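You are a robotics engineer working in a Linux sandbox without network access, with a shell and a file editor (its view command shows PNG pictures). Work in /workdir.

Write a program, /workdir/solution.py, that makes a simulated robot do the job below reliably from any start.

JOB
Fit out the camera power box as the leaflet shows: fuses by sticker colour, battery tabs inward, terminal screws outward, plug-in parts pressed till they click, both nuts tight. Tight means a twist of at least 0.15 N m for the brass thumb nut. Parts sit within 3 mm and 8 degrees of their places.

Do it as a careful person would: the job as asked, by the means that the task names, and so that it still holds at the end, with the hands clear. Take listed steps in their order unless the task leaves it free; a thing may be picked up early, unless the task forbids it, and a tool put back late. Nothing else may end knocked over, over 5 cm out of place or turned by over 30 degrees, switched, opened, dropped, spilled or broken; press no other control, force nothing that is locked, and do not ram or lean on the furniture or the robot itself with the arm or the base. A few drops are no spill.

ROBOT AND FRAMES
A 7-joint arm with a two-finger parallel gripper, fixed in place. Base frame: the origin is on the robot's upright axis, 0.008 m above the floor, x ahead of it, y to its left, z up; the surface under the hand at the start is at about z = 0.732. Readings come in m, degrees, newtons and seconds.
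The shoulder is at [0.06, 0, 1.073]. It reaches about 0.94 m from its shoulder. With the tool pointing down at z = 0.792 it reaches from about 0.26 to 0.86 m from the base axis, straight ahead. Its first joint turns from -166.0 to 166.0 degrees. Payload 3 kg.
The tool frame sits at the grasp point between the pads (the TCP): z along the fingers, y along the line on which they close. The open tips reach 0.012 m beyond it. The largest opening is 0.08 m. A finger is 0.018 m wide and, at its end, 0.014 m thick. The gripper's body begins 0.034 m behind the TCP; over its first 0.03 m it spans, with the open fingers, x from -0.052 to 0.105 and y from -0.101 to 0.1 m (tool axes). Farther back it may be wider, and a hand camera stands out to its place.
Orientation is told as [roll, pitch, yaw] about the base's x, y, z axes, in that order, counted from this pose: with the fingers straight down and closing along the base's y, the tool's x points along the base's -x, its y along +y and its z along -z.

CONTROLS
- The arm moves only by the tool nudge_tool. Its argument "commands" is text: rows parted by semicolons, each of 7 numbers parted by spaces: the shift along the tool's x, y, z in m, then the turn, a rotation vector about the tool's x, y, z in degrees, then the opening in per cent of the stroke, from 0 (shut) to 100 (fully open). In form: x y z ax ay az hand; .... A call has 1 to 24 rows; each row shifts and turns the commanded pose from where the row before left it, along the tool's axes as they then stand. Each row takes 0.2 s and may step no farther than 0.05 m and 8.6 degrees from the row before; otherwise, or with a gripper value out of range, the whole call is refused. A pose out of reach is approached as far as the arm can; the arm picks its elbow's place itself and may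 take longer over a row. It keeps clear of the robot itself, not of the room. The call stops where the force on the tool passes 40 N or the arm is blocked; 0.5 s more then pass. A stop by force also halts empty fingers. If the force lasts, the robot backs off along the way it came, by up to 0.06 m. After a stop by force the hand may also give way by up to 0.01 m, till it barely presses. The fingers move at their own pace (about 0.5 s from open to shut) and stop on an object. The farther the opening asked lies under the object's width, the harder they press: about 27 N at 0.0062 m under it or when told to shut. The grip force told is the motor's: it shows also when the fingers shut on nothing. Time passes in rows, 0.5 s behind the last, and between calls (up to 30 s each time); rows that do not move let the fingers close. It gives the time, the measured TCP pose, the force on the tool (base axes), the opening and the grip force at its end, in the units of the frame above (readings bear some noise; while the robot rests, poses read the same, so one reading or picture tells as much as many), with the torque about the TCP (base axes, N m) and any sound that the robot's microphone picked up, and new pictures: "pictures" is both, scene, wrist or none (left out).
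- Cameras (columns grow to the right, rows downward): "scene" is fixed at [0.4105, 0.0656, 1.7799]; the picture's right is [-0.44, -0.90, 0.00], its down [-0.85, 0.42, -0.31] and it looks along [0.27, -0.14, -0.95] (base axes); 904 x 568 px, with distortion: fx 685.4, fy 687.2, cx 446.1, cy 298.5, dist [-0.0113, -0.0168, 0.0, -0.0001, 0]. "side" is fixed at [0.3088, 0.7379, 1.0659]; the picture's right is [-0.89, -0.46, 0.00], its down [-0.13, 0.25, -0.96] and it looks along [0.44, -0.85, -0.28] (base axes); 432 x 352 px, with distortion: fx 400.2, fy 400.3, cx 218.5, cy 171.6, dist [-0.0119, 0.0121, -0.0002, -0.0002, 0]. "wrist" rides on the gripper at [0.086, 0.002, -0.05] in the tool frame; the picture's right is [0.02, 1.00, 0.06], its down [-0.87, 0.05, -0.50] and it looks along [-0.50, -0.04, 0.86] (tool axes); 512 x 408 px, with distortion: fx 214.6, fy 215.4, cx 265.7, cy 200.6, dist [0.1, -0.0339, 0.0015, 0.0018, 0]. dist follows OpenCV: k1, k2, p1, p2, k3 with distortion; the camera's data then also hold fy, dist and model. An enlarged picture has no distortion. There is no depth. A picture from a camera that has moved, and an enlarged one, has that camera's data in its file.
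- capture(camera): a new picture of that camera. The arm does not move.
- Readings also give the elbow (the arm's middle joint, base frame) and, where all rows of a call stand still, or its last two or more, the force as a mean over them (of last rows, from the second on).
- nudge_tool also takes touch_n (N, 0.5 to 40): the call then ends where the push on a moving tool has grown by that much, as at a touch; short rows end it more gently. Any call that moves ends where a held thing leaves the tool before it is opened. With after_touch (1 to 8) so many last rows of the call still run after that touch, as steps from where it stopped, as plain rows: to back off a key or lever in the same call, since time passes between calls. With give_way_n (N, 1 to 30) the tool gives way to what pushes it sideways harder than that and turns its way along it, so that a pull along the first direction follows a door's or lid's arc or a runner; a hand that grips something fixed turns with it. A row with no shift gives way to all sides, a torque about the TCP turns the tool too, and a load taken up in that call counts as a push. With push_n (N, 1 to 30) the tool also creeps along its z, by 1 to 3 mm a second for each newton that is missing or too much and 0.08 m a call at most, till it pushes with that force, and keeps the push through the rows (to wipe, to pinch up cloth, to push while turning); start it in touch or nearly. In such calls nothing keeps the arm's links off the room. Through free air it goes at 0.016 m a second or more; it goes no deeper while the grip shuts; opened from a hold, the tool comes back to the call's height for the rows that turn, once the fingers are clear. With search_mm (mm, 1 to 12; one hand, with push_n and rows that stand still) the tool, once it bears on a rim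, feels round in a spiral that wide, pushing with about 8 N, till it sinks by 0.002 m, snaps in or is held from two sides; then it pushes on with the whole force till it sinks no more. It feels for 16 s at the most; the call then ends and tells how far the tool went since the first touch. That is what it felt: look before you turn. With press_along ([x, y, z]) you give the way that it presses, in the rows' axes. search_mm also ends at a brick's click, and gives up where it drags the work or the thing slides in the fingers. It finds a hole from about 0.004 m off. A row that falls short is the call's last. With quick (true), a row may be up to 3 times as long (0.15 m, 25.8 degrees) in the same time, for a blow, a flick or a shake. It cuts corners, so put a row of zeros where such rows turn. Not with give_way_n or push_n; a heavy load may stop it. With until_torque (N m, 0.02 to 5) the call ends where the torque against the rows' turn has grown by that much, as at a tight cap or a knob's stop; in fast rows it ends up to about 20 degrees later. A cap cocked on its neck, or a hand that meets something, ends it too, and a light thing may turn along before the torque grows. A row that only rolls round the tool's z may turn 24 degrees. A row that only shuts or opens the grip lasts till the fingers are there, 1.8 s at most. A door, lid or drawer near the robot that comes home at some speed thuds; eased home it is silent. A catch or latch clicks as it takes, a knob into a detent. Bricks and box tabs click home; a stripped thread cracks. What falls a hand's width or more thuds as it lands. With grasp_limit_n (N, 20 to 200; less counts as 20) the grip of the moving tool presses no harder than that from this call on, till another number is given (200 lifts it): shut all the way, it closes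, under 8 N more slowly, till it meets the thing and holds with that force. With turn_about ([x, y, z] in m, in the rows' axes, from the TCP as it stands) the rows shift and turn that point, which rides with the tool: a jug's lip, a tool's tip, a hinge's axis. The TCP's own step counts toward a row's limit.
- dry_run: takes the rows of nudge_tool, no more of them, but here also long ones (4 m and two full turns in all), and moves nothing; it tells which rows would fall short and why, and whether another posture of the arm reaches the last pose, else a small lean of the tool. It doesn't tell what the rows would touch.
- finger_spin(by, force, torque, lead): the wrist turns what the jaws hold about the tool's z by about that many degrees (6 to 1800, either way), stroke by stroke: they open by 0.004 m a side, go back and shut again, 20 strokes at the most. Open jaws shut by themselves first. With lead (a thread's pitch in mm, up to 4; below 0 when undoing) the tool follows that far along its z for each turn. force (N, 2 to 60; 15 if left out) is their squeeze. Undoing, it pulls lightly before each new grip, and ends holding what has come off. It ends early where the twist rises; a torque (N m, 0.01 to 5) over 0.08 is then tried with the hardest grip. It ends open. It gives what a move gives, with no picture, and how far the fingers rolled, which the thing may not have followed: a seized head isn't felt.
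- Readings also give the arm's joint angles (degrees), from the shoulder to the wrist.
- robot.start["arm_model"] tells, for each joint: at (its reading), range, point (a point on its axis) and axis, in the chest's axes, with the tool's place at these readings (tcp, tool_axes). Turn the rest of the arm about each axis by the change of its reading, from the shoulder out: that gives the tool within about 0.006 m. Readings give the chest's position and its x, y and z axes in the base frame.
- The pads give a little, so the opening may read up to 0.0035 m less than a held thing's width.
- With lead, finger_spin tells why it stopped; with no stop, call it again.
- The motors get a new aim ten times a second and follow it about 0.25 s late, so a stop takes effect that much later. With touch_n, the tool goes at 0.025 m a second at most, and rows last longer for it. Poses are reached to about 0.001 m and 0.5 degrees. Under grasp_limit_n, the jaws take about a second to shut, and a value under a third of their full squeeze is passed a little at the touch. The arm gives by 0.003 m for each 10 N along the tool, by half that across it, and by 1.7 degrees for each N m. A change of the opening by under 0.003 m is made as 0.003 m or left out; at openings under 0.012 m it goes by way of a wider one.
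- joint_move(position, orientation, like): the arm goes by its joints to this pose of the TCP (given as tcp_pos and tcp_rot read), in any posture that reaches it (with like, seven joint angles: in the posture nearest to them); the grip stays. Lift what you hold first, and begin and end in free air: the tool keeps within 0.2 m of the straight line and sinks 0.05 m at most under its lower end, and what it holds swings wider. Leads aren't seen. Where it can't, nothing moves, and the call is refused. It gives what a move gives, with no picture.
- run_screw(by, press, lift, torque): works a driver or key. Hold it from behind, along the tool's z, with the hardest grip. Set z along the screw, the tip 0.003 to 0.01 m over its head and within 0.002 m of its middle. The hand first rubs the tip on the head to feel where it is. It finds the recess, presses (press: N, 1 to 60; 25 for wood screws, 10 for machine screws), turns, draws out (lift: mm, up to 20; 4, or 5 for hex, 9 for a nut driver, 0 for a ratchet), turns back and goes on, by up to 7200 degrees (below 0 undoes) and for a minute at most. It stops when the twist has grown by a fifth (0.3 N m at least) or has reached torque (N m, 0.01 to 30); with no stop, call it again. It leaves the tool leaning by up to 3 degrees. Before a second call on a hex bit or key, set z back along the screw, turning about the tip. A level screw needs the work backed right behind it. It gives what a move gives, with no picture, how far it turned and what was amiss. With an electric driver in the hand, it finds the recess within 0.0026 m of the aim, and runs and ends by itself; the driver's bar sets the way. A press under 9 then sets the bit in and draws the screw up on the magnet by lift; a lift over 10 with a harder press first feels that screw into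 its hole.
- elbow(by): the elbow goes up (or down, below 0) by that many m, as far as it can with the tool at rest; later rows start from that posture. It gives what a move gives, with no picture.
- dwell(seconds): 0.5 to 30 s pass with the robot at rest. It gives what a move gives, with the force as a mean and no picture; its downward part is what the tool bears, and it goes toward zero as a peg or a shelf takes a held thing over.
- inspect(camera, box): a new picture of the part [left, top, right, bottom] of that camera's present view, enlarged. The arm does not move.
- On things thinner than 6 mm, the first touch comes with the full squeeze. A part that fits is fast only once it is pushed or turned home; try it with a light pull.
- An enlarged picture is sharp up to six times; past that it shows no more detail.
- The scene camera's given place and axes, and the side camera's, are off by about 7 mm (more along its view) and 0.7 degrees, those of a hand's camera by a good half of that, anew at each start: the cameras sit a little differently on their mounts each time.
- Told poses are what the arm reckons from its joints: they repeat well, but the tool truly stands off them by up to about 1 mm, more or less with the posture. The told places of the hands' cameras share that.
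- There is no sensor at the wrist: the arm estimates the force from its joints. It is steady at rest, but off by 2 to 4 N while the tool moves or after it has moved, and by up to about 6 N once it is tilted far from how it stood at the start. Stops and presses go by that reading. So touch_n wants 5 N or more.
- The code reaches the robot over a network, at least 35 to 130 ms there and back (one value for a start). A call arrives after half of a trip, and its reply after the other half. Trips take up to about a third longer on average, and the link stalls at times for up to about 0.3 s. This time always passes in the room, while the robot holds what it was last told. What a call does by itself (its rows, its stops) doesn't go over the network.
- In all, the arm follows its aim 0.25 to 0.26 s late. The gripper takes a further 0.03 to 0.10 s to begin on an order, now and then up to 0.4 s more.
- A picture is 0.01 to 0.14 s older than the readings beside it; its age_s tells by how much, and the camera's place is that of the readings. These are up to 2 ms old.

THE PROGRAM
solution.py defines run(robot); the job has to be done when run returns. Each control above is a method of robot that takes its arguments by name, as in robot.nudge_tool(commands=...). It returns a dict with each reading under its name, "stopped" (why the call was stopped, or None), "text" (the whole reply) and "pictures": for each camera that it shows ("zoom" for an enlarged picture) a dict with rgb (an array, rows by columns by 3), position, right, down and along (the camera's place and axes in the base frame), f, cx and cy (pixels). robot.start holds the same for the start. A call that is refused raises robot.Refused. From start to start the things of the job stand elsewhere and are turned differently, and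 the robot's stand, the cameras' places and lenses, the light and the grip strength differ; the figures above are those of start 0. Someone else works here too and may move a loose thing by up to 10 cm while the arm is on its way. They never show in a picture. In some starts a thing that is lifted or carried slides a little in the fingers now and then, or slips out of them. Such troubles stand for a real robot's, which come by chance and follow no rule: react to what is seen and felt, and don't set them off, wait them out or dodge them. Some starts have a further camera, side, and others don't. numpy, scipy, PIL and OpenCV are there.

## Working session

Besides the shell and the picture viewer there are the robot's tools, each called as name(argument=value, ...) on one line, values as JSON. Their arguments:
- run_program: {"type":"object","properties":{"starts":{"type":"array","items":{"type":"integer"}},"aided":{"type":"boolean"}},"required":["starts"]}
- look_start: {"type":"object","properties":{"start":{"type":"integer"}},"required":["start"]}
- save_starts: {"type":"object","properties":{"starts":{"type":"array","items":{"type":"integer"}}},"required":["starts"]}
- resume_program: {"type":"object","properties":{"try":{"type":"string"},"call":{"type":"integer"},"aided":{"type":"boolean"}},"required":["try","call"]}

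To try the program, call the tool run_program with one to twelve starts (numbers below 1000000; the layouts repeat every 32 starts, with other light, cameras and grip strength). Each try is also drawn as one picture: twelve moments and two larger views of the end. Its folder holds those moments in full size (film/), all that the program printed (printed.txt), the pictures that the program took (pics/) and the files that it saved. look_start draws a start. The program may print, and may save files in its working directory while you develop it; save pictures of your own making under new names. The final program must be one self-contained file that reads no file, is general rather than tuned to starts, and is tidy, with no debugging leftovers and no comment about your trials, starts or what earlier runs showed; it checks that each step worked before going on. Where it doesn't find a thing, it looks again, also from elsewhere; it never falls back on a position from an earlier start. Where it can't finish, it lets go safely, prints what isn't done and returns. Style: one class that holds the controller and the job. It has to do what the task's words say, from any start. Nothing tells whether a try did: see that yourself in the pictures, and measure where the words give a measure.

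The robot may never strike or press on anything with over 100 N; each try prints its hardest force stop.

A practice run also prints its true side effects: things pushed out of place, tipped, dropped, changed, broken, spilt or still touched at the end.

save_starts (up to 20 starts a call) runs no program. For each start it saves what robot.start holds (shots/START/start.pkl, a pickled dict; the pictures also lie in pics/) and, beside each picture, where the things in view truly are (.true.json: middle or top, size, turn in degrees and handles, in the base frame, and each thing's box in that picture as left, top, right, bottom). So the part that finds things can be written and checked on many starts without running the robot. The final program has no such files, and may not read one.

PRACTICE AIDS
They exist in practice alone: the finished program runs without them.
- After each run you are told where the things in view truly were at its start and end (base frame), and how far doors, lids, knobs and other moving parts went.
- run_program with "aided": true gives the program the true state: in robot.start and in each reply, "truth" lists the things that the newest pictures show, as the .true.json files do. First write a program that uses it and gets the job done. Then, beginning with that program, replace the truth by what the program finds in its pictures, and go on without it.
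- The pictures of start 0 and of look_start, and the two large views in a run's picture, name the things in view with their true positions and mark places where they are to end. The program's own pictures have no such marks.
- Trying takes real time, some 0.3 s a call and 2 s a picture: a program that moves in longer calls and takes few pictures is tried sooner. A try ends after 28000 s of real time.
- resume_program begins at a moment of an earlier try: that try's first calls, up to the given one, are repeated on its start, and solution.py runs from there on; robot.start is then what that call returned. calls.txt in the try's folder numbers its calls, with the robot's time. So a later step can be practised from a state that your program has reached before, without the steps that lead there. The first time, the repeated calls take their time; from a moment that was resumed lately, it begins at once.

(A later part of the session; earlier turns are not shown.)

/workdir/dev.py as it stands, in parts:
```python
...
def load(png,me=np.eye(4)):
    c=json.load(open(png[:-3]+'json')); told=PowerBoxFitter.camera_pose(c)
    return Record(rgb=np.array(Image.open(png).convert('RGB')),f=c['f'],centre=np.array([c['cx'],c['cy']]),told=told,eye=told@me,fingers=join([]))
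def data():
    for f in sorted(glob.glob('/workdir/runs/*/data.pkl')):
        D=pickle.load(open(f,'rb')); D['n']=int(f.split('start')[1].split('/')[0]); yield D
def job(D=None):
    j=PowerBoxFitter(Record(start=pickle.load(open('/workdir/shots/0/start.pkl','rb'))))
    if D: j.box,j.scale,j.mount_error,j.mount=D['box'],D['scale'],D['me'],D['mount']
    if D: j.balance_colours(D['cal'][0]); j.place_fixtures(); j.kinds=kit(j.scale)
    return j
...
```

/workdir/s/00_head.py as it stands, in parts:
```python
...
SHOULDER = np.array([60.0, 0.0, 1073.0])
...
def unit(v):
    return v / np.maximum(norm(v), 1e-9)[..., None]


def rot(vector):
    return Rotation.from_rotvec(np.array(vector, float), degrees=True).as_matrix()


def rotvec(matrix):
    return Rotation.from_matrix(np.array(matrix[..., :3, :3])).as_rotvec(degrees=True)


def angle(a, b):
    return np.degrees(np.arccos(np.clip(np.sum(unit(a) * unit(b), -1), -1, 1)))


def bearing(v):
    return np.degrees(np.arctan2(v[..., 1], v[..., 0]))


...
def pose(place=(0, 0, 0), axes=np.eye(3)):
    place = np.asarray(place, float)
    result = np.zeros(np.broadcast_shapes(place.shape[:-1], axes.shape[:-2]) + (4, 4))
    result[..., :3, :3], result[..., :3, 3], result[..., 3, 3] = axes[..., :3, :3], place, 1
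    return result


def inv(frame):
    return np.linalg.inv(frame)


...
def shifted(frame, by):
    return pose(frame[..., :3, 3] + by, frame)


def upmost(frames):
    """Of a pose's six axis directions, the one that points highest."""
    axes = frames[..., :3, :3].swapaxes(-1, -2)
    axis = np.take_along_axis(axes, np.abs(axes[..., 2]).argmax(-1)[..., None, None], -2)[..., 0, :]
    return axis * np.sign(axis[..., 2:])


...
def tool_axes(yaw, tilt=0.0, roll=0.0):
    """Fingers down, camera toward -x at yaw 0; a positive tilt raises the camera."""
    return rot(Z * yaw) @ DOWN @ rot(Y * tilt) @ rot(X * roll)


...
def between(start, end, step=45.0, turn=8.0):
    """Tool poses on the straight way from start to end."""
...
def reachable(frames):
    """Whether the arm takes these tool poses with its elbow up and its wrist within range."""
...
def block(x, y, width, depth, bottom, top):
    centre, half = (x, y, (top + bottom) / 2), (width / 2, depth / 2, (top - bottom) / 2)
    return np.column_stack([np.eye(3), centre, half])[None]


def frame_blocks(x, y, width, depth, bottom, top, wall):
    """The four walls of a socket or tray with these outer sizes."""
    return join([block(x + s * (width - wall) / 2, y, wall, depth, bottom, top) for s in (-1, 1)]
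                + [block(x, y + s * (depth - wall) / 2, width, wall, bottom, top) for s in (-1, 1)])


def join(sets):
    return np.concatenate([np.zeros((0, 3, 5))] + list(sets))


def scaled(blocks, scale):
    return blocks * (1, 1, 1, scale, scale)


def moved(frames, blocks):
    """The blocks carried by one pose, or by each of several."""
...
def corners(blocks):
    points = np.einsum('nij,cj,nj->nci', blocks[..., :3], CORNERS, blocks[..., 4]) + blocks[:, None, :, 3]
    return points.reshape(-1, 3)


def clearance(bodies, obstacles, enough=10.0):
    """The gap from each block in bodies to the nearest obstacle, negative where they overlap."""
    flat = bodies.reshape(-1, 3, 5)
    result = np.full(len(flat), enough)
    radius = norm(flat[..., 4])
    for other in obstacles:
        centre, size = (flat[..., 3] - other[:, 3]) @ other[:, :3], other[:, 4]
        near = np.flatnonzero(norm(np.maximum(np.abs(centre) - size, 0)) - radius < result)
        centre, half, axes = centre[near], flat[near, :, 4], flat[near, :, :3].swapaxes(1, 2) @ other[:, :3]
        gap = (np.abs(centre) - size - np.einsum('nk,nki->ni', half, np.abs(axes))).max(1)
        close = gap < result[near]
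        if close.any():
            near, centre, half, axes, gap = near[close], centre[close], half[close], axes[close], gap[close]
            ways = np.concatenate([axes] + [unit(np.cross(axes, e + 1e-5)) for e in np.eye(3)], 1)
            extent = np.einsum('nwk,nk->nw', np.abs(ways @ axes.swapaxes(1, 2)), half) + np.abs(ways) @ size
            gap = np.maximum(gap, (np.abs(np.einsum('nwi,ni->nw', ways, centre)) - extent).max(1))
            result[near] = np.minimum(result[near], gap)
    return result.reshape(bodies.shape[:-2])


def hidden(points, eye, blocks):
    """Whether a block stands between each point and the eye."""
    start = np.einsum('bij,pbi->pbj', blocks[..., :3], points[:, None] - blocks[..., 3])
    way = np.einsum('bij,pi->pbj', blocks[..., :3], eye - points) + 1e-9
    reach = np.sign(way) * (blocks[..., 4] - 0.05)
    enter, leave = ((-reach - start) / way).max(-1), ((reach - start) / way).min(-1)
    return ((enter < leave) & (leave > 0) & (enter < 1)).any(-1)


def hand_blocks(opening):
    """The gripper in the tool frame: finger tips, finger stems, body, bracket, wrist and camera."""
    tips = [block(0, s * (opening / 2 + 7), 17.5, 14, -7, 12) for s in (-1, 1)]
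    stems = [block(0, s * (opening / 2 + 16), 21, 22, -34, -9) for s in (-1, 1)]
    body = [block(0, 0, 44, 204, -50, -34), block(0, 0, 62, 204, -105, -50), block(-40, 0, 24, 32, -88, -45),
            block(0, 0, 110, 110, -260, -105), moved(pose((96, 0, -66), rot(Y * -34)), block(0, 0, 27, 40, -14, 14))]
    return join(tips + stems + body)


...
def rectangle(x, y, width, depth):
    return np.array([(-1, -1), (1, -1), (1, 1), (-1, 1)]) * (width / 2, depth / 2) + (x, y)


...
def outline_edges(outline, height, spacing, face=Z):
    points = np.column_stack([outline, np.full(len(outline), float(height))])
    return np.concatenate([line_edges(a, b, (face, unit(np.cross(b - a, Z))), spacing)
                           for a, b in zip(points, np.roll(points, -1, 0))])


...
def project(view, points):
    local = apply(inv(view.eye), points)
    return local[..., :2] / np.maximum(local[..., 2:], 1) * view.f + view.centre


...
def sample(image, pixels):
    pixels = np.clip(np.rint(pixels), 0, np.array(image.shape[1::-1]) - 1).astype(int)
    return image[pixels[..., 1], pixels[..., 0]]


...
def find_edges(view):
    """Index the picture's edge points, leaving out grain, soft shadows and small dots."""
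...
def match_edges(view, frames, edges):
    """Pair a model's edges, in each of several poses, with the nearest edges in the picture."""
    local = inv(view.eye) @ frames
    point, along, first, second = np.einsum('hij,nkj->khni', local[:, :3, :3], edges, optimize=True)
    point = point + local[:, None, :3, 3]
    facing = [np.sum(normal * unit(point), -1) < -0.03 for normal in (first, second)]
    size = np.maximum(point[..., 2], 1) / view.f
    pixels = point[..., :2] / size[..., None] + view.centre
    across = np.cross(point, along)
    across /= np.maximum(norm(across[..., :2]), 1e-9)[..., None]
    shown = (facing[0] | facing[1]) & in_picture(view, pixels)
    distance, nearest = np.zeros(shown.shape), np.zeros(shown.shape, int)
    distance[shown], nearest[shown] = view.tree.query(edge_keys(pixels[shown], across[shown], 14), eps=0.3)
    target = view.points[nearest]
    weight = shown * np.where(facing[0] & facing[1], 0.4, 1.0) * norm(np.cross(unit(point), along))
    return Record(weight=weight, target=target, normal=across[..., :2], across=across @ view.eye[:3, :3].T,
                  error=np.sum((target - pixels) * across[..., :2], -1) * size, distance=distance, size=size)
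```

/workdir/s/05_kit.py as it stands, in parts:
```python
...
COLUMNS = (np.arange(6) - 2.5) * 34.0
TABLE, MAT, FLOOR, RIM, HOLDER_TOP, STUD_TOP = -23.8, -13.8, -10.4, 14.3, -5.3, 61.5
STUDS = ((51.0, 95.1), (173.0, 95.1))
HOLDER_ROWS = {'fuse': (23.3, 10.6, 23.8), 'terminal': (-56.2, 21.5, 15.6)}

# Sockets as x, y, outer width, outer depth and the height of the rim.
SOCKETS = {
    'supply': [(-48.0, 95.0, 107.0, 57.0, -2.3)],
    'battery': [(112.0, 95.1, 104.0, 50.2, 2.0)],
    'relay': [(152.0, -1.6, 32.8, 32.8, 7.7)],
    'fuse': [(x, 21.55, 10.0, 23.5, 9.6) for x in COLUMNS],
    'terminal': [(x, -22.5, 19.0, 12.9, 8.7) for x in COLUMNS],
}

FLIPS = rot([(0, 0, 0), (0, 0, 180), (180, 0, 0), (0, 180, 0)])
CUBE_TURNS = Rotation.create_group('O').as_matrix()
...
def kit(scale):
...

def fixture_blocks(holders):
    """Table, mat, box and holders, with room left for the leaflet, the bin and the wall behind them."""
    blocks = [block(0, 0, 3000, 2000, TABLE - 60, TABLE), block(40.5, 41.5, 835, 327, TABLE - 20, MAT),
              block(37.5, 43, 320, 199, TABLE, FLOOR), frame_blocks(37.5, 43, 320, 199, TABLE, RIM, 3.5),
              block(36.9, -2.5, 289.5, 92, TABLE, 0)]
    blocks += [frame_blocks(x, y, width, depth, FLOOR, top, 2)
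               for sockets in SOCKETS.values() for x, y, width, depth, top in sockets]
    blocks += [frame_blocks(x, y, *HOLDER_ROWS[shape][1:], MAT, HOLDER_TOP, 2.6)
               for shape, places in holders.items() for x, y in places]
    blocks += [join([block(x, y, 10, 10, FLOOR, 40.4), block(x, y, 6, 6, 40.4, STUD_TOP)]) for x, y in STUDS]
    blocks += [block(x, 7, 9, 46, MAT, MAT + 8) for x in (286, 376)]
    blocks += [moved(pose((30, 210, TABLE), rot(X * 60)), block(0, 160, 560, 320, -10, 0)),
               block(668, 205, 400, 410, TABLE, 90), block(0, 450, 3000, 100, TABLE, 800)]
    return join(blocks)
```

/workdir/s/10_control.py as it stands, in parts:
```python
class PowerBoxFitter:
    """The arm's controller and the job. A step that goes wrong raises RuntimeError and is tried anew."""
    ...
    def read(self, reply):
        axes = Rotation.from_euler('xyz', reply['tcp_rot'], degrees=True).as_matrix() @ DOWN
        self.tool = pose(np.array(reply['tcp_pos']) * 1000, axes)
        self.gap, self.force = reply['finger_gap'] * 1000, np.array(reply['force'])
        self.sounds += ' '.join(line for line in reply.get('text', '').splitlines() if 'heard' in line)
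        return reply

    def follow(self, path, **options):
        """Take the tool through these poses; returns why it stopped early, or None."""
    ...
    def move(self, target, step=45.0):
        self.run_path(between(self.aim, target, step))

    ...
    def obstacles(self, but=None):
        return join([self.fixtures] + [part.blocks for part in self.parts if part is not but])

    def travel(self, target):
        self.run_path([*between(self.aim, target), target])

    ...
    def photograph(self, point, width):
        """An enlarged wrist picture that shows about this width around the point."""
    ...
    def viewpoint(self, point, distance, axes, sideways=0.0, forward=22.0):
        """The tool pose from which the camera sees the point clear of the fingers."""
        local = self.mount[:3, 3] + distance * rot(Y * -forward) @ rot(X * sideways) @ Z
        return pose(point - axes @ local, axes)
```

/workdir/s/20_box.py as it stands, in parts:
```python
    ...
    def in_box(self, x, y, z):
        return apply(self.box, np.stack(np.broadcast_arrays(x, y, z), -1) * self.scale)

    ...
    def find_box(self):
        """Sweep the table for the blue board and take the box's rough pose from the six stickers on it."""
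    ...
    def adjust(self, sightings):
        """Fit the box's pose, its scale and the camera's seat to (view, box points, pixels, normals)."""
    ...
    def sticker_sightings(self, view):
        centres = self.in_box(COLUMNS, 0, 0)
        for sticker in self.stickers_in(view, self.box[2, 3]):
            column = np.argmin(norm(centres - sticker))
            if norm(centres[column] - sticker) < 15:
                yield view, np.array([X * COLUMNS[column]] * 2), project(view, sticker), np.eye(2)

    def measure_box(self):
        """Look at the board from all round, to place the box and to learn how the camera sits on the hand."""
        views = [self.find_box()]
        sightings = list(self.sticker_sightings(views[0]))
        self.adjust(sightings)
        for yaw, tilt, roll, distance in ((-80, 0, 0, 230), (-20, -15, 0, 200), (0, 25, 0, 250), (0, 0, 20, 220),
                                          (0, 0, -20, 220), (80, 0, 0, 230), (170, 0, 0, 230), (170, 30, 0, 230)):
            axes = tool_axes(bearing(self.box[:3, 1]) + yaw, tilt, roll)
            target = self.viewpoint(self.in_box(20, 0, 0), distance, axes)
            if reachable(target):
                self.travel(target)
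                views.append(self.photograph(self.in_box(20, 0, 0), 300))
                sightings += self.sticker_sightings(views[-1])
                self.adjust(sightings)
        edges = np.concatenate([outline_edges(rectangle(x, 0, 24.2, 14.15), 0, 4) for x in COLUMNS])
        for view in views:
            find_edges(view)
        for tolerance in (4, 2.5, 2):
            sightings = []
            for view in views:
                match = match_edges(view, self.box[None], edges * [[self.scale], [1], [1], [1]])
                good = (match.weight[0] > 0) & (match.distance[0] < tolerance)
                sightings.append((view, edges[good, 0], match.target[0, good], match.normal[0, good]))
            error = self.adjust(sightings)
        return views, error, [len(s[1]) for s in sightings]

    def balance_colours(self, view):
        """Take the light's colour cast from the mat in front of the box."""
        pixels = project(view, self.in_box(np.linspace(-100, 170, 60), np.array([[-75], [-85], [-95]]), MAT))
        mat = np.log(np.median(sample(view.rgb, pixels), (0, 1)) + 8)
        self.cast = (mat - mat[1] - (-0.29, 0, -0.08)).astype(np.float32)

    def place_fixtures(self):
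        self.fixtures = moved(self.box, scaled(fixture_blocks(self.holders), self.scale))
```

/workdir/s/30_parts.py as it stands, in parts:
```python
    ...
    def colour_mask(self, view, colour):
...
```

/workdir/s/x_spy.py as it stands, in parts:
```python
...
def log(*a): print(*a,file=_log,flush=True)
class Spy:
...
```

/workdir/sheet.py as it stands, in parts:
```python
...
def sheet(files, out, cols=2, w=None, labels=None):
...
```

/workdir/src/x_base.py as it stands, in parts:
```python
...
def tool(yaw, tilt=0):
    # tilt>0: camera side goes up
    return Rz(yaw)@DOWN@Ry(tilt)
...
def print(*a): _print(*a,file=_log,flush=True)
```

```bash
cd /workdir; cat f5.py; cat f9.py; cat f11.py; cat sheet.py; ls runs old src
```

```text
from dev import *
NAME={'terminal block':'terminal','stand-by battery':'battery','battery strap':'strap','supply module':'supply'}
out=[];t0=time.time()
for D in data():
    j=job(D)
    for l in D['looks']:
        k=j.kinds.get(NAME.get(l['name'],l['name']))
        if k is None: continue
        t=time.time(); vs=l['views']
        for v in vs:
            if not k.large:
                q=0.75 if k.shape!='relay' else 0.5; v.rgb=cv2.resize(v.rgb,None,fx=q,fy=q,interpolation=cv2.INTER_LINEAR); v.f*=q; v.centre=(v.centre+.5)*q-.5
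            find_edges(v)
        g=j.guesses_by_lines(vs,k,(TABLE,MAT+3,RIM-10)) if k.large else j.guesses_by_colour(vs,k,l['P']+(4,-3,2))
        T,sc=j.locate(vs,k,g)
        e=np.full(3,99.)
        if T is not None:
            c=corners(k.blocks); e=apply(T,(c.max(0)+c.min(0))/2)-l['P']
        for v in vs: del v.tree; v.__dict__.pop('masks',0)
        out.append(dict(n=D['n'],k=k,T=T,sc=sc,e=e,views=vs,t=time.time()-t,truth=l['truth'],scale=D['scale'],box=D['box'],ng=len(g)))
pickle.dump(out,open('fits.pkl','wb'))
for sh in ('supply','battery','strap','nut','relay','terminal','fuse'):
    o=[x for x in out if x['k'].shape==sh]; sc=np.array([x['sc'] for x in o]); e=np.array([x['e'] for x in o])
    print(sh,len(o),'score',np.percentile(sc,[0,10,50,100]),'med',np.median(e,0),'t %.2f'%np.mean([x['t'] for x in o]),[(x['n'],round(float(x['sc']),2),x['e'].round(1)) for x in o if norm(x['e'])>2 and sh!='nut'][:8])
from dev import *
E=np.concatenate([outline_edges(rectangle(x,0,24.26,14.21),0,4) for x in COLUMNS]+[outline_edges(rectangle(36.89,-2.55,289.56,91.93),-0.39,10)]+[outline_edges(rectangle(*s[:4]),s[4],5) for s in SOCKETS['terminal']]+[outline_edges(rectangle(112,95.5,104.37,50.49),1.62,8)])
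for f in sorted(glob.glob('/workdir/runs/*/data.pkl')):
    D=pickle.load(open(f,'rb')); j=job(D); V=D['cal']+D['survey']
    for v in V: find_edges(v)
    for tol in (4,3,2.5,2.5):
        S=[]
        for v in V:
            m=match_edges(v,j.box[None],E*[[j.scale],[1],[1],[1]]); g=(m.weight[0]>0)&(m.distance[0]<tol)&~hidden(j.in_box(*(E[:,0]+(0,0,.6)).T),v.eye[:3,3],j.fixtures); S.append((v,E[g,0],m.target[0,g],m.normal[0,g]))
        e=j.adjust(S)
    print(f[18:25],'%.3f scale %.4f -> %.4f'%(e,D['scale'],j.scale),(inv(D['box'])@j.box)[:3,3],rotvec(inv(D['box'])@j.box)[2].round(2),(np.array(D['touch'])-12-j.box[2,3])/j.scale)
    D.update(box=j.box,scale=j.scale,me=j.mount_error)
    for v in V+[v for l in D['looks'] for v in l['views']]: v.eye=v.told@j.mount_error; v.__dict__.pop('tree',0)
    pickle.dump(D,open(f,'wb'))
from dev import *
F=pickle.load(open('fits.pkl','rb'))
def over(v,k,T):
    find_edges(v); im=(255*(v.rgb/255)**.7).astype(np.uint8); im=cv2.resize(im,(512,408)); q=512/v.rgb.shape[1]
    p=np.rint((v.points[:-1]+.5)*q-.5).astype(int).clip(0,(511,407)); im[p[:,1],p[:,0]]=255
    if T is None: return im
    m=match_edges(v,T[None],k.edges); return dots(v,apply(T,k.edges[m.weight[0]>0,0]),q,im=im,r=1)
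ims=[];L=[]
B=[x for x in F if x['sc']<float(sys.argv[1]) or (norm(x['e'])>3 and x['k'].shape!='nut')]
B=[x for x in B if x['k'].shape!='battery']+[x for x in B if x['k'].shape=='battery'][:3]
for x in B[:12]:
    for v in x['views']: ims.append(over(v,x['k'],x['T'])[54:354,106:406]); L.append('%d %s %.2f'%(x['n'],x['k'].name,x['sc']))
sheet(ims,'v/a.png',6,None,L)
import sys, numpy as np
from PIL import Image, ImageDraw
def sheet(files, out, cols=2, w=None, labels=None):
    ims=[Image.open(f).convert('RGB') if isinstance(f,str) else Image.fromarray(f) for f in files]
    if w: ims=[i.resize((w,int(i.height*w/i.width)), Image.LANCZOS) for i in ims]
    W=max(i.width for i in ims); H=max(i.height for i in ims)
    rows=(len(ims)+cols-1)//cols
    S=Image.new('RGB',(W*cols,H*rows))
    d=ImageDraw.Draw(S)
    for k,i in enumerate(ims):
        S.paste(i,((k%cols)*W,(k//cols)*H))
        t=labels[k] if labels else (files[k][-40:] if isinstance(files[k],str) else str(k))
        d.text(((k%cols)*W+3,(k//cols)*H+3),t,fill=(255,255,0))
    S.save(out)
if __name__=='__main__':
    sheet(sys.argv[4:], sys.argv[1], int(sys.argv[2]), int(sys.argv[3]) or None)
old:
g1.py
g2.py
g3.py
g4.py
g5.py
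k1.py
p0.pkl
p1.pkl

runs:
002_start0
003_start0
004_start0
005_start0
006_start0
007_start0
008_start0
009_start0
011_start0
011_start1
012_start0
013_start10
013_start11
013_start12
013_start13
013_start2
013_start3
013_start4
013_start5
013_start6
013_start7
013_start8
013_start9

src:
e1.py
e2.py
e3.py
e4.py
e5.py
e6.py
e7.py
x_base.py
```

View /workdir/start0/pics/000_scene.png

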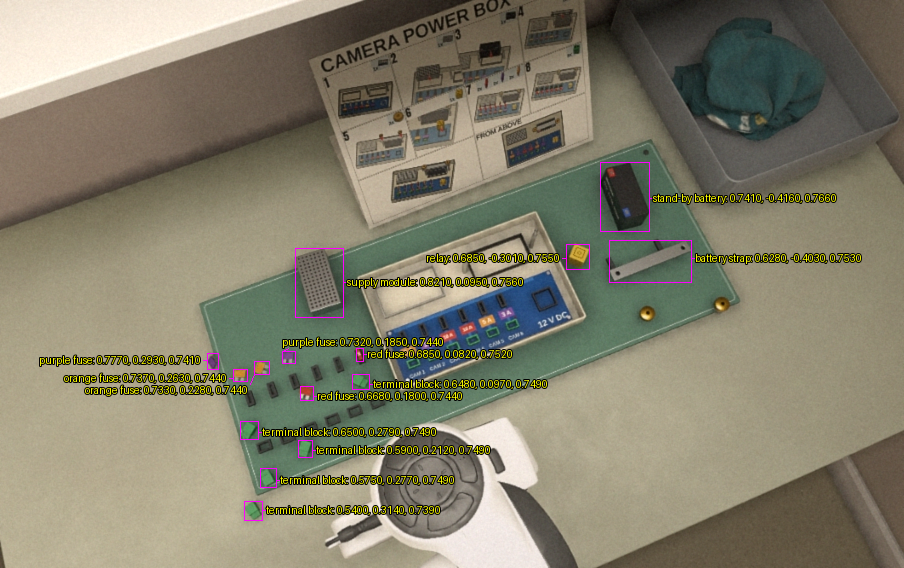

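```bash
cd /workdir && cat src/x_base.py | head -90; echo ------; cat src/e7.py; ls v | head -50
```

```text
import numpy as np, cv2, pickle, time
from scipy.spatial.transform import Rotation as Rot
np.set_printoptions(precision=4, suppress=True, linewidth=200)
DOWN=np.diag([-1.,1,-1])
def rv(v): return Rot.from_rotvec(np.radians(v)).as_matrix()
def Rz(a): return rv([0,0,a])
def Ry(a): return rv([0,a,0])
def Rx(a): return rv([a,0,0])
def tool(yaw, tilt=0):
    # tilt>0: camera side goes up
    return Rz(yaw)@DOWN@Ry(tilt)
class X:
    def __init__(s, robot):
        s.r=robot; s.take(robot.start); s.hand=100 if s.gap>0.075 else (0 if s.last['gripper_force']>5 else s.gap/0.0008)
        s.truth=robot.start.get('truth'); s.cp=s.p.copy(); s.cR=s.R.copy(); s.shots=[]
        s.P=dict(robot.start['pictures'])
        for n in ('wrist','side','scene'):
            if n not in s.P: s.P[n]=s.cam(n)
        c0=s.P['wrist']; s.wp=s.R.T@(c0['position']-s.p); s.wR=s.R.T@np.array([c0['right'],c0['down'],c0['along']]).T
    def shot(s,tag,P,z,name='wrist'):
        c=dict(s.P[name])
        if name=='wrist': c['position']=s.p+s.R@s.wp; c['right'],c['down'],c['along']=(s.R@s.wR).T
        c=s.zoom(name,c,P,z); s.shots.append(dict(tag=tag,pic=c,p=s.p,R=s.R,q=s.last['joint angles'],gap=s.gap))
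        pickle.dump(s.shots,open('shots.pkl','wb'))
    def wait(s,t=0.5):
        s.take(s.r.dwell(seconds=t)); print('  wait err',(s.p-s.cp)*1000,Rot.from_matrix(s.cR.T@s.R).as_rotvec(degrees=True).round(2),s.F)
    def sync(s):
        s.wait(1); s.cp=s.p.copy(); s.cR=s.R.copy()
    def near(s,P):
        t=min(s.truth,key=lambda t:np.linalg.norm(np.array(t['centre'])-P)); print('TRUTH',t); return t
    def take(s,d):
        if 'tcp_pos' in d:
            s.last=d; s.p=np.array(d['tcp_pos']); s.R=Rot.from_euler('xyz',d['tcp_rot'],degrees=True).as_matrix()@DOWN
            s.gap=d['finger_gap']; s.F=np.array(d['force'])
        if d.get('truth'): s.truth=d['truth']
        return d
    def rows(s,p,R,step=0.04,turn=8,hand=None):
        if hand is not None: s.hand=hand
        w=Rot.from_matrix(s.cR.T@R).as_rotvec(degrees=True); d=np.array(p)-s.cp
        n=int(max(1,np.ceil(np.linalg.norm(d)/step),np.ceil(np.linalg.norm(w)/turn)))
        return [list((s.cR@rv(w*i/n)).T@d/n)+list(w/n)+[s.hand] for i in range(n)]
    def txt(s,rows): return '; '.join(' '.join('%.5f'%v for v in r) for r in rows)
    def send(s,rows,**k):
        for i in range(0,len(rows),24):
            d=s.take(s.r.nudge_tool(commands=s.txt(rows[i:i+24]),**k))
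            for l in d['text'].split('\n'):
                if l.split(':')[0] not in ('mean force','time_s','tcp_pos','tcp_rot','force','torque','finger_gap','gripper_force','joint angles','elbow','chest position','chest axes') and 'joints allow' not in l: print('  >>',l[:200])
            if d['stopped']: break
        return d
    def go(s,p,R=None,step=0.04,turn=8,hand=None,**k):
        R=s.cR if R is None else R
        d=s.send(s.rows(p,R,step,turn,hand),**k)
        if d['stopped']:
            u=np.array(p)-s.cp; u/=np.linalg.norm(u); s.cp=s.cp+u*(u@(s.p-s.cp))
        else: s.cp=np.array(p,float); s.cR=R
        if k or np.linalg.norm(s.p-p)>0.0015: print('go t=%.1f err mm'%d['time_s'],(s.p-p)*1000,'deg',Rot.from_matrix(R.T@s.R).as_rotvec(degrees=True).round(2),'F',s.F,'gap',s.gap,d['gripper_force'])
        return d
    def grip(s,h,**k):
        s.hand=h; return s.send([[0]*6+[h]],**k)
    def cam(s,name='wrist'):
        return s.take(s.r.capture(camera=name))['pictures'][name]
    def proj(s,c,P):
        q=(np.atleast_2d(P)-c['position'])@np.array([c['right'],c['down'],c['along']]).T
        K=np.array([[c['f'],0,c['cx']],[0,c.get('fy',c['f']),c['cy']],[0,0,1]])
        return cv2.projectPoints(q,np.zeros(3),np.zeros(3),K,np.array(c.get('dist',[0]*5),float))[0][:,0]
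    def zoom(s,name,c,P,z=6):
        u,v=s.proj(c,P)[0]; H,W=c['rgb'].shape[:2]; w,h=W/z/2,H/z/2
        u=np.clip(u,w,W-w); v=np.clip(v,h,H-h)
        return s.take(s.r.inspect(camera=name,box=[float(u-w),float(v-h),float(u+w),float(v+h)]))['pictures']['zoom']
_log=open('log.txt','w')
_print=print
def print(*a): _print(*a,file=_log,flush=True)
------
O=np.array([653.1,-70.57,754.95])/1000; BY=-93.49; RB=Rz(BY); Z=np.array([0,0,1.])
def B(x,y,z): return O+RB@np.array([x,y,z])/1000
def stand(x,c,u,L,T,s0,hold,hyaw,b,zs,depth,a=51):
    U=Rz(u)[:,0]; R=tool(u+180,a)
    head=np.array([c[0],c[1],zs+T/2])-U*L/2
    p=head+U*s0; p[2]=zs+0.0148
    x.go(p+Z*0.06,R,hand=36); x.go(p+Z*0.02); x.go(p,step=0.006); x.wait(); x.grip(0); print('gap',x.gap,x.last['gripper_force'],x.F)
    tip=R.T@(head+U*L-p)
    x.go(p+Z*0.02,step=0.01); x.shot('lift',x.p+R@tip/2,4); x.near(x.p)
    R2=tool(hyaw,-b); q=hold-R2@tip
    x.go(p+Z*0.05); x.go(q+Z*0.03,R2); x.go(q+Z*0.004,step=0.01); x.wait()
    x.shot('over',hold+Z*0.008,4); x.near(x.p)
    x.go(q-Z*depth,step=0.001,touch_n=6); x.wait(); x.shot('in',hold+Z*0.008,4); x.near(x.p)
    x.grip(x.gap/0.0008+8); x.go(x.cp-R2[:,2]*0.01+Z*0.02,step=0.01); x.shot('free',hold+Z*0.008,4); x.near(hold)
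    x.go(x.cp+Z*0.05)
def drag(x,c,top,d,tilt):
    p=np.array([c[0],c[1],top+0.012*np.cos(np.radians(tilt))+0.00875*abs(np.sin(np.radians(tilt)))])
    x.go(p+Z*0.05,tool(10,tilt),hand=0); x.go(p+Z*0.005); x.go(p-Z*0.004,step=0.002); print(x.F)
    x.go(x.cp+d,step=0.005); print(x.F); x.go(x.cp+Z*0.04); x.shot('drag',p+d,2); x.near(p+d)
def run(robot):
    x=X(robot)
    stand(x,[0.54,0.314],191,0.022,0.0145,0.0,np.array([0.47,0.47,0.732]),49,37,0.732,0.001) if 0 else None
    for c,u,L,T,s0,hold,hy,b,dep in (([0.59,0.212],140,0.022,0.0145,0,np.array([0.47,0.47,0.732]),49,37,0.001),([0.737,0.263],152,0.0182,0.005,0.0,B(-189.2,22.7,-5.2),BY,32,0.005),([0.732,0.185],154,0.0182,0.005,0.002,B(-223.8,22.7,-5.2),BY,31,0.005)):
        p=np.array([c[0],c[1],0.7414+0.0125+(0.005 if T>0.01 else 0)])-Rz(u)[:,0]*0.004
        x.go(p+Z*0.06,tool(u-180),hand=32); x.go(p,step=0.008); x.grip(0); print('gap',x.gap); x.go(p+Z*0.02,step=0.01)
        s=np.array([0.42,0.2,p[2]-0.0094]); x.go(s+Z*0.03,tool(29)); x.go(s,step=0.005); x.grip(32); x.go(s+Z*0.05); x.shot('st',s-Z*0.01,5); x.near(s)
        stand(x,s+Rz(209)[:,0]*0.004,-151,L,T,s0,hold,hy,b,0.732,dep)
    drag(x,[0.821,0.095],0.770,np.array([-0.03,0,0]),-25)
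    drag(x,[0.733,0.228],0.746,np.array([0,0.03,0]),0)
    drag(x,[0.54,0.314],0.7465,np.array([-0.03,0,0]),0)
    _print('ok')
a.png
b.png
```

```bash
cd /workdir && cat > g1.py <<'E'
from dev import *
F=pickle.load(open('fits.pkl','rb'))
ims=[];L=[]
for x in [x for x in F if x['k'].shape=='terminal'][:72:4]:
    v=x['views'][0]; h,w=v.rgb.shape[:2]; ims.append(v.rgb[h//2-110:h//2+110,w//2-110:w//2+110]); L.append('%d up %s'%(x['n'],x['T'][2,:3].round(1)))
for x in [x for x in F if x['k'].shape=='nut'][:12:2]:
    v=x['views'][0]; h,w=v.rgb.shape[:2]; ims.append(v.rgb[h//2-110:h//2+110,w//2-110:w//2+110]); L.append('%d up %s'%(x['n'],x['T'][2,:3].round(1)))
sheet(ims,'v/a.png',6,None,L)
from collections import Counter
for sh in ('terminal','fuse','relay','nut','supply','battery','strap'):
    print(sh,Counter(tuple((x['T'][2,:3]).round(0).astype(int).tolist()) for x in F if x['k'].shape==sh and x['T'] is not None), np.sort([angle(upmost(x['T']),Z) for x in F if x['k'].shape==sh and x['T'] is not None])[::-1][:14].round(0))
E
python g1.py
```

```text
terminal Counter({(0, 1, 0): 69, (1, 0, 0): 2, (-1, 0, 0): 1}) [32.  4.  3.  3.  3.  2.  2.  2.  2.  2.  2.  2.  2.  2.]
fuse Counter({(0, 1, 0): 30, (0, -1, 0): 24, (0, 0, 1): 17, (0, 1, -1): 1}) [38. 19. 10.  9.  8.  7.  6.  6.  5.  5.  5.  5.  5.  4.]
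relay Counter({(0, 0, 1): 11, (0, 0, -1): 1}) [2. 0. 0. 0. 0. 0. 0. 0. 0. 0. 0. 0.]
nut Counter({(0, 0, 1): 20}) [2. 2. 2. 1. 1. 1. 1. 1. 1. 1. 1. 1. 1. 1.]
supply Counter({(0, 0, 1): 12}) [1. 1. 1. 0. 0. 0. 0. 0. 0. 0. 0. 0.]
battery Counter({(0, 0, 1): 12}) [1. 1. 1. 1. 0. 0. 0. 0. 0. 0. 0. 0.]
strap Counter({(0, 0, 1): 7, (0, 0, -1): 5}) [8. 5. 3. 3. 2. 2. 2. 1. 1. 1. 1. 1.]
```

View /workdir/v/a.png

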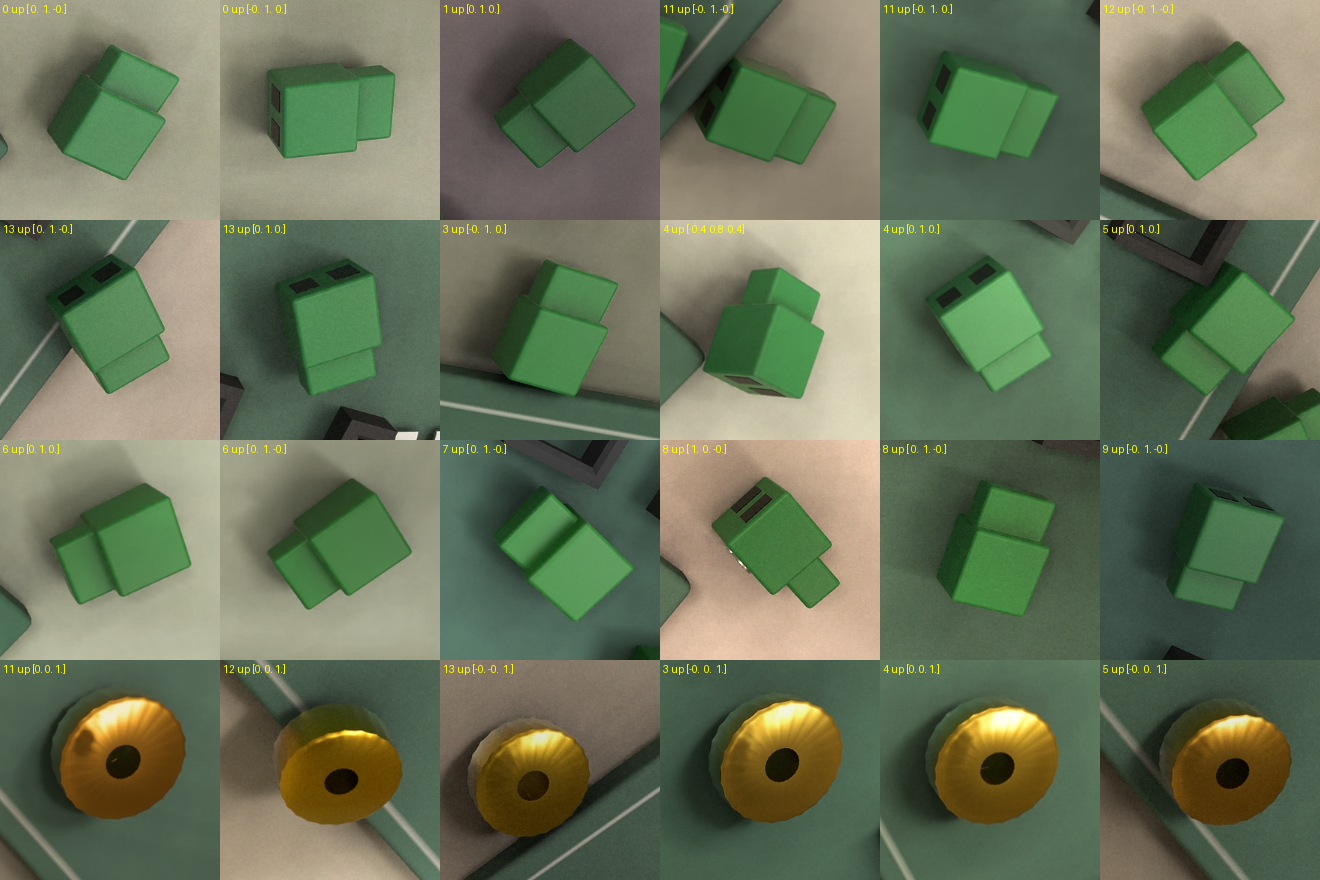

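```bash
cd /workdir && python - <<'E'
import re
p='s/00_head.py'; t=open(p).read()
a=t.index('def clearance('); b=t.index('def hidden(')
t=t[:a]+'''def bounds(blocks):
    reach = np.einsum('nij,nj->in', np.abs(blocks[..., :3]), blocks[..., 4])
    return np.ascontiguousarray(blocks[..., 3].T - reach), np.ascontiguousarray(blocks[..., 3].T + reach)


def clearance(bodies, obstacles, enough=10.0):
    """The gap from each block in bodies to the nearest obstacle, negative where they overlap."""
    flat = bodies.reshape(-1, 3, 5)
    result = np.full(len(flat), enough)
    (low, high), (bottom, top) = bounds(flat), bounds(obstacles)
    bottom, top = bottom.T - enough, top.T + enough
    nearby = ((low.min(1, initial=1e9) < top) & (high.max(1, initial=-1e9) > bottom)).all(1)
    for other, start, end in zip(obstacles[nearby], bottom[nearby, :, None], top[nearby, :, None]):
        near = np.flatnonzero(((low < end) & (high > start)).all(0))
        centre, half, size = (flat[near, :, 3] - other[:, 3]) @ other[:, :3], flat[near, :, 4], other[:, 4]
        axes = flat[near, :, :3].swapaxes(1, 2) @ other[:, :3]
        gap = (np.abs(centre) - size - np.einsum('nk,nki->ni', half, np.abs(axes))).max(1)
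        close = gap < result[near]
        if close.any():
            near, centre, half, axes, gap = near[close], centre[close], half[close], axes[close], gap[close]
            ways = np.concatenate([axes] + [unit(np.cross(axes, e + 1e-5)) for e in np.eye(3)], 1)
            extent = np.einsum('nwk,nk->nw', np.abs(ways @ axes.swapaxes(1, 2)), half) + np.abs(ways) @ size
            gap = np.maximum(gap, (np.abs(np.einsum('nwi,ni->nw', ways, centre)) - extent).max(1))
            result[near] = np.minimum(result[near], gap)
    return result.reshape(bodies.shape[:-2])


'''+t[b:]
t=t.replace("pose((96, 0, -66), rot(Y * -34))","pose((90.5, 0, -66.5), rot(Y * -34))")
open(p,'w').write(t)

p='s/05_kit.py'; t=open(p).read()
t=t.replace("""TABLE, MAT, FLOOR, RIM, HOLDER_TOP, STUD_TOP = -23.8, -13.8, -10.4, 14.3, -5.3, 61.5
STUDS = ((51.0, 95.1), (173.0, 95.1))
HOLDER_ROWS = {'fuse': (23.3, 10.6, 23.8), 'terminal': (-56.2, 21.5, 15.6)}

# Sockets as x, y, outer width, outer depth and the height of the rim.
""","""TABLE, MAT, FLOOR, RIM, STUD_TOP = -23.8, -13.8, -10.4, 14.3, 61.5
STUDS = ((51.0, 95.3), (173.0, 95.3))
BOARD = (36.9, -2.55, 289.55, 91.95)
STICKER = (24.26, 14.21)

# Sockets and holders as x, y, outer width, outer depth and the height of the rim.
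""")
t=t.replace("""[(112.0, 95.1, 104.0, 50.2, 2.0)]""","[(112.0, 95.4, 104.35, 50.5, 1.7)]").replace("(-48.0, 95.0, 107.0","(-48.0, 95.2, 107.0")
t=t.replace("""for x in COLUMNS],
}
""","""for x in COLUMNS],
    'fuse holder': [(-159.8 - 36.95 * i, 23.6, 10.6, 23.8, -5.9) for i in range(6)],
    'terminal holder': [(-159.8 - 36.95 * i, -56.3, 21.5, 15.6, -5.2) for i in range(6)],
}
""")
t=t.replace("def fixture_blocks(holders):","def fixture_blocks():").replace("block(36.9, -2.5, 289.5, 92, TABLE, 0)]","block(*BOARD, TABLE, 0)]")
t=t.replace("""    blocks += [frame_blocks(x, y, *HOLDER_ROWS[shape][1:], MAT, HOLDER_TOP, 2.6)
               for shape, places in holders.items() for x, y in places]
""","").replace("width, depth, FLOOR, top, 2)","width, depth, MAT, top, 1.5)")
open(p,'w').write(t)

p='s/10_control.py'; t=open(p).read()
t=re.sub(r"        self.holders = .*\n","        self.kinds = {}\n",t)
open(p,'w').write(t)

p='s/20_box.py'; t=open(p).read()
a=t.index('    def measure_box('); 
t=t[:a]+'''    def measure_box(self):
        """Look at the board from all round, to place the box and to learn how the camera sits on the hand."""
        views = [self.find_box()]
        sightings = list(self.sticker_sightings(views[0]))
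        self.adjust(sightings)
        for yaw, tilt, roll, distance, sideways, forward in (
                (-80, 0, 0, 200, 22, 12), (-40, -10, 0, 320, -22, 38), (0, 0, -15, 230, 20, 38), (0, 25, 0, 160, 0, 20),
                (0, 0, 15, 230, -20, 4), (45, 0, 0, 320, 22, 4), (90, 0, 0, 180, -22, 25), (170, 0, 0, 200, 0, 10),
                (170, 30, 0, 280, 15, 35)):
            point, axes = self.in_box(20, 0, 0), tool_axes(bearing(self.box[:3, 3] - SHOULDER) + yaw, tilt, roll)
            target = self.viewpoint(point, distance, axes, sideways, forward)
            self.fixtures = moved(self.box, scaled(fixture_blocks(), self.scale))
            if self.has_room(target[None], 25)[0]:
                self.travel(target)
                views.append(self.photograph(point, 320))
                sightings += self.sticker_sightings(views[-1])
                self.adjust(sightings)
        outlines = [(x, 0, *STICKER, 0) for x in COLUMNS] + SOCKETS['terminal'] + SOCKETS['battery'] + [(*BOARD, -0.4)]
        edges = np.concatenate([outline_edges(rectangle(*shape), z, 4 if shape[2] < 30 else 9) for *shape, z in outlines])
        for tolerance in (5, 4, 3, 2.5, 2.5):
            sightings = []
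            for view in views:
                match = match_edges(view, self.box[None], edges * [[self.scale], [1], [1], [1]])
                good = (match.weight[0] > 0) & (match.distance[0] < tolerance)
                good &= ~hidden(self.in_box(*edges[:, 0].T) + 0.8 * Z, view.eye[:3, 3], join([self.fixtures, view.fingers]))
                sightings.append((view, edges[good, 0], match.target[0, good], match.normal[0, good]))
            error = self.adjust(sightings)
            self.fixtures = moved(self.box, scaled(fixture_blocks(), self.scale))
        if error > 0.6:
            raise RuntimeError('the pictures of the box do not agree')
        self.kinds = kit(self.scale)
        self.read_colours(views[0])

    def read_colours(self, view):
        """Take the light's colour cast from the mat in front of the box, then read the stickers."""
        pixels = project(view, self.in_box(np.linspace(-100, 170, 60), np.array([[-75], [-85], [-95]]), MAT))
        mat = np.log(np.median(sample(view.rgb, pixels), (0, 1)) + 8)
        self.cast = (mat - mat[1] - (-0.29, 0, -0.08)).astype(np.float32)
        fuses = [kind for kind in self.kinds.values() if kind.shape == 'fuse']
        self.stickers = []
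        for x in COLUMNS:
            pixels = project(view, self.in_box(x + np.linspace(-10, 10, 11), np.linspace(-5, 5, 7)[:, None], 0))
            self.stickers.append(max(fuses, key=lambda kind: sample(self.colour_mask(view, kind.colour), pixels).sum()))

'''
open(p,'w').write(t)
p='s/00_head.py'; t=open(p).read()
t=t.replace('''with the nearest edges in the picture."""
''','''with the nearest edges in the picture."""
    if not hasattr(view, 'tree'):
        find_edges(view)
''')
open(p,'w').write(t)
p='s/10_control.py'; t=open(p).read()
t=t.replace('''    def travel(self, target):''','''    def has_room(self, tools, margin):
        gaps = clearance(moved(tools, hand_blocks(self.opening)), self.obstacles(), margin + 1.0)
        return reachable(tools) & (gaps.min(1) > margin)

    def travel(self, target):''')
open(p,'w').write(t)
p='dev.py'; t=open(p).read()
t=t.replace("j.balance_colours(D['cal'][0]); j.place_fixtures(); j.kinds=kit(j.scale)","j.kinds=kit(j.scale); j.read_colours(D['cal'][0]); j.fixtures=moved(j.box,scaled(fixture_blocks(),j.scale))")
open(p,'w').write(t)
E
cat > s/x_hand.py <<'E'

def run(robot):
    t0=time.time(); r=Spy(robot); j=PowerBoxFitter(r)
    j.measure_box()
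    log('box',j.box[:3,3],bearing(j.box[:3,0]),j.scale,j.mount_error[:3,3],rotvec(j.mount_error),[k.name for k in j.stickers],time.time()-t0)
    log(list(r.truth.values())[:2])
    P=j.in_box(30,-240,TABLE); a=bearing(P-SHOULDER); j.opening=20
    H=corners(hand_blocks(20))
    for yaw,tilt,roll,step in ((0,0,0,.5),(0,0,0,1),(0,0,0,2),(0,0,0,4),(90,0,0,1),(0,50,0,.7),(0,60,0,.7),(90,50,0,.7),(90,-30,0,.7),(90,-42,0,.7),(-90,50,0,.7),(-90,-42,0,.7),(0,0,15,.7),(0,0,35,.7)):
        R=tool_axes(a+yaw,tilt,roll); low=(H@R.T)[:,2]
        T=pose(P-Z*low.min(),R)
        try:
            j.travel(shifted(T,Z*70)); j.travel(shifted(T,Z*6)); f0=j.force
            s=j.follow(between(j.aim,shifted(T,-Z*8),step),touch_n=6); z=j.tool[2,3]-T[2,3]
            log('touch',yaw,tilt,roll,step,'block',low.argmin()//8,'dz %.2f'%z,j.force-f0,s,r.last['joint angles'],rotvec(inv(T)@j.tool))
            j.move(shifted(j.aim,Z*70)); j.move(j.aim); j.move(j.aim); j.aim=j.tool.copy()
        except RuntimeError as e: log(yaw,tilt,e)
    # reach
    j.travel(pose(P+Z*150,tool_axes(a+45)))
    rng=np.random.default_rng(int(j.box[0,3]*100)); out=[]
    for i in range(400):
        az=rng.uniform(-40,40); rad=rng.uniform(330,860) if i%2 else rng.uniform(680,860)
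        T=pose(SHOULDER*X+rot(Z*az)@X*rad+Z*(P[2]+rng.choice([20,40,140])),tool_axes(az+rng.uniform(-135,225),rng.choice([0,0,-15,15,-38,30,51]),rng.choice([0,0,0,-15,15])))
        path=between(j.aim,T); path=path[::-1][::max(1,int(np.ceil(len(path)/12)))][::-1]
        poses=np.array([j.aim,*path]); st=inv(poses[:-1])@poses[1:]
        rows=np.column_stack([st[:,:3,3]/1000,rotvec(st),np.full(len(st),25)])
        d=r.dry_run(commands='; '.join(' '.join('%.6f'%v for v in w) for w in rows))
        out.append((path,d['text']))
    pickle.dump(out,open('reach.pkl','wb')); log('time',time.time()-t0)
E
cat s/00_head.py s/05_kit.py s/10_control.py s/20_box.py s/30_parts.py s/x_spy.py s/x_hand.py > solution.py; python -c "
from dev import *
for D in data(): print(D['n'],[k.name[0] for k in job(D).stickers],D['box'][:3,3],bearing(D['box'][:3,1]).round())"
```

```text
0 ['o', 'p', 'r', 'r', 'o', 'p'] [653.06 -70.52 754.84] -3.0
1 ['o', 'p', 'r', 'r', 'o', 'p'] [416.85 540.08 771.68] 46.0
11 ['o', 'p', 'r', 'r', 'o', 'p'] [607.5  -11.86 759.5 ] 6.0
12 ['o', 'p', 'r', 'r', 'o', 'p'] [647.66 -90.84 764.59] 0.0
13 ['o', 'p', 'r', 'r', 'o', 'p'] [543.04 402.9  769.27] 42.0
3 ['o', 'p', 'r', 'r', 'o', 'p'] [ 655.9  -184.02  756.42] -2.0
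4 ['o', 'p', 'r', 'r', 'o', 'p'] [509.72 489.22 765.93] 44.0
5 ['o', 'p', 'r', 'r', 'o', 'p'] [485.13 499.75 769.21] 51.0
6 ['o', 'p', 'r', 'r', 'o', 'p'] [638.04 -64.84 764.6 ] -6.0
7 ['o', 'p', 'r', 'r', 'o', 'p'] [635.11 -45.04 766.63] 7.0
8 ['o', 'p', 'r', 'r', 'o', 'p'] [665.07 -31.66 766.11] 3.0
9 ['o', 'p', 'r', 'r', 'o', 'p'] [562.68 434.81 757.65] 45.0
```

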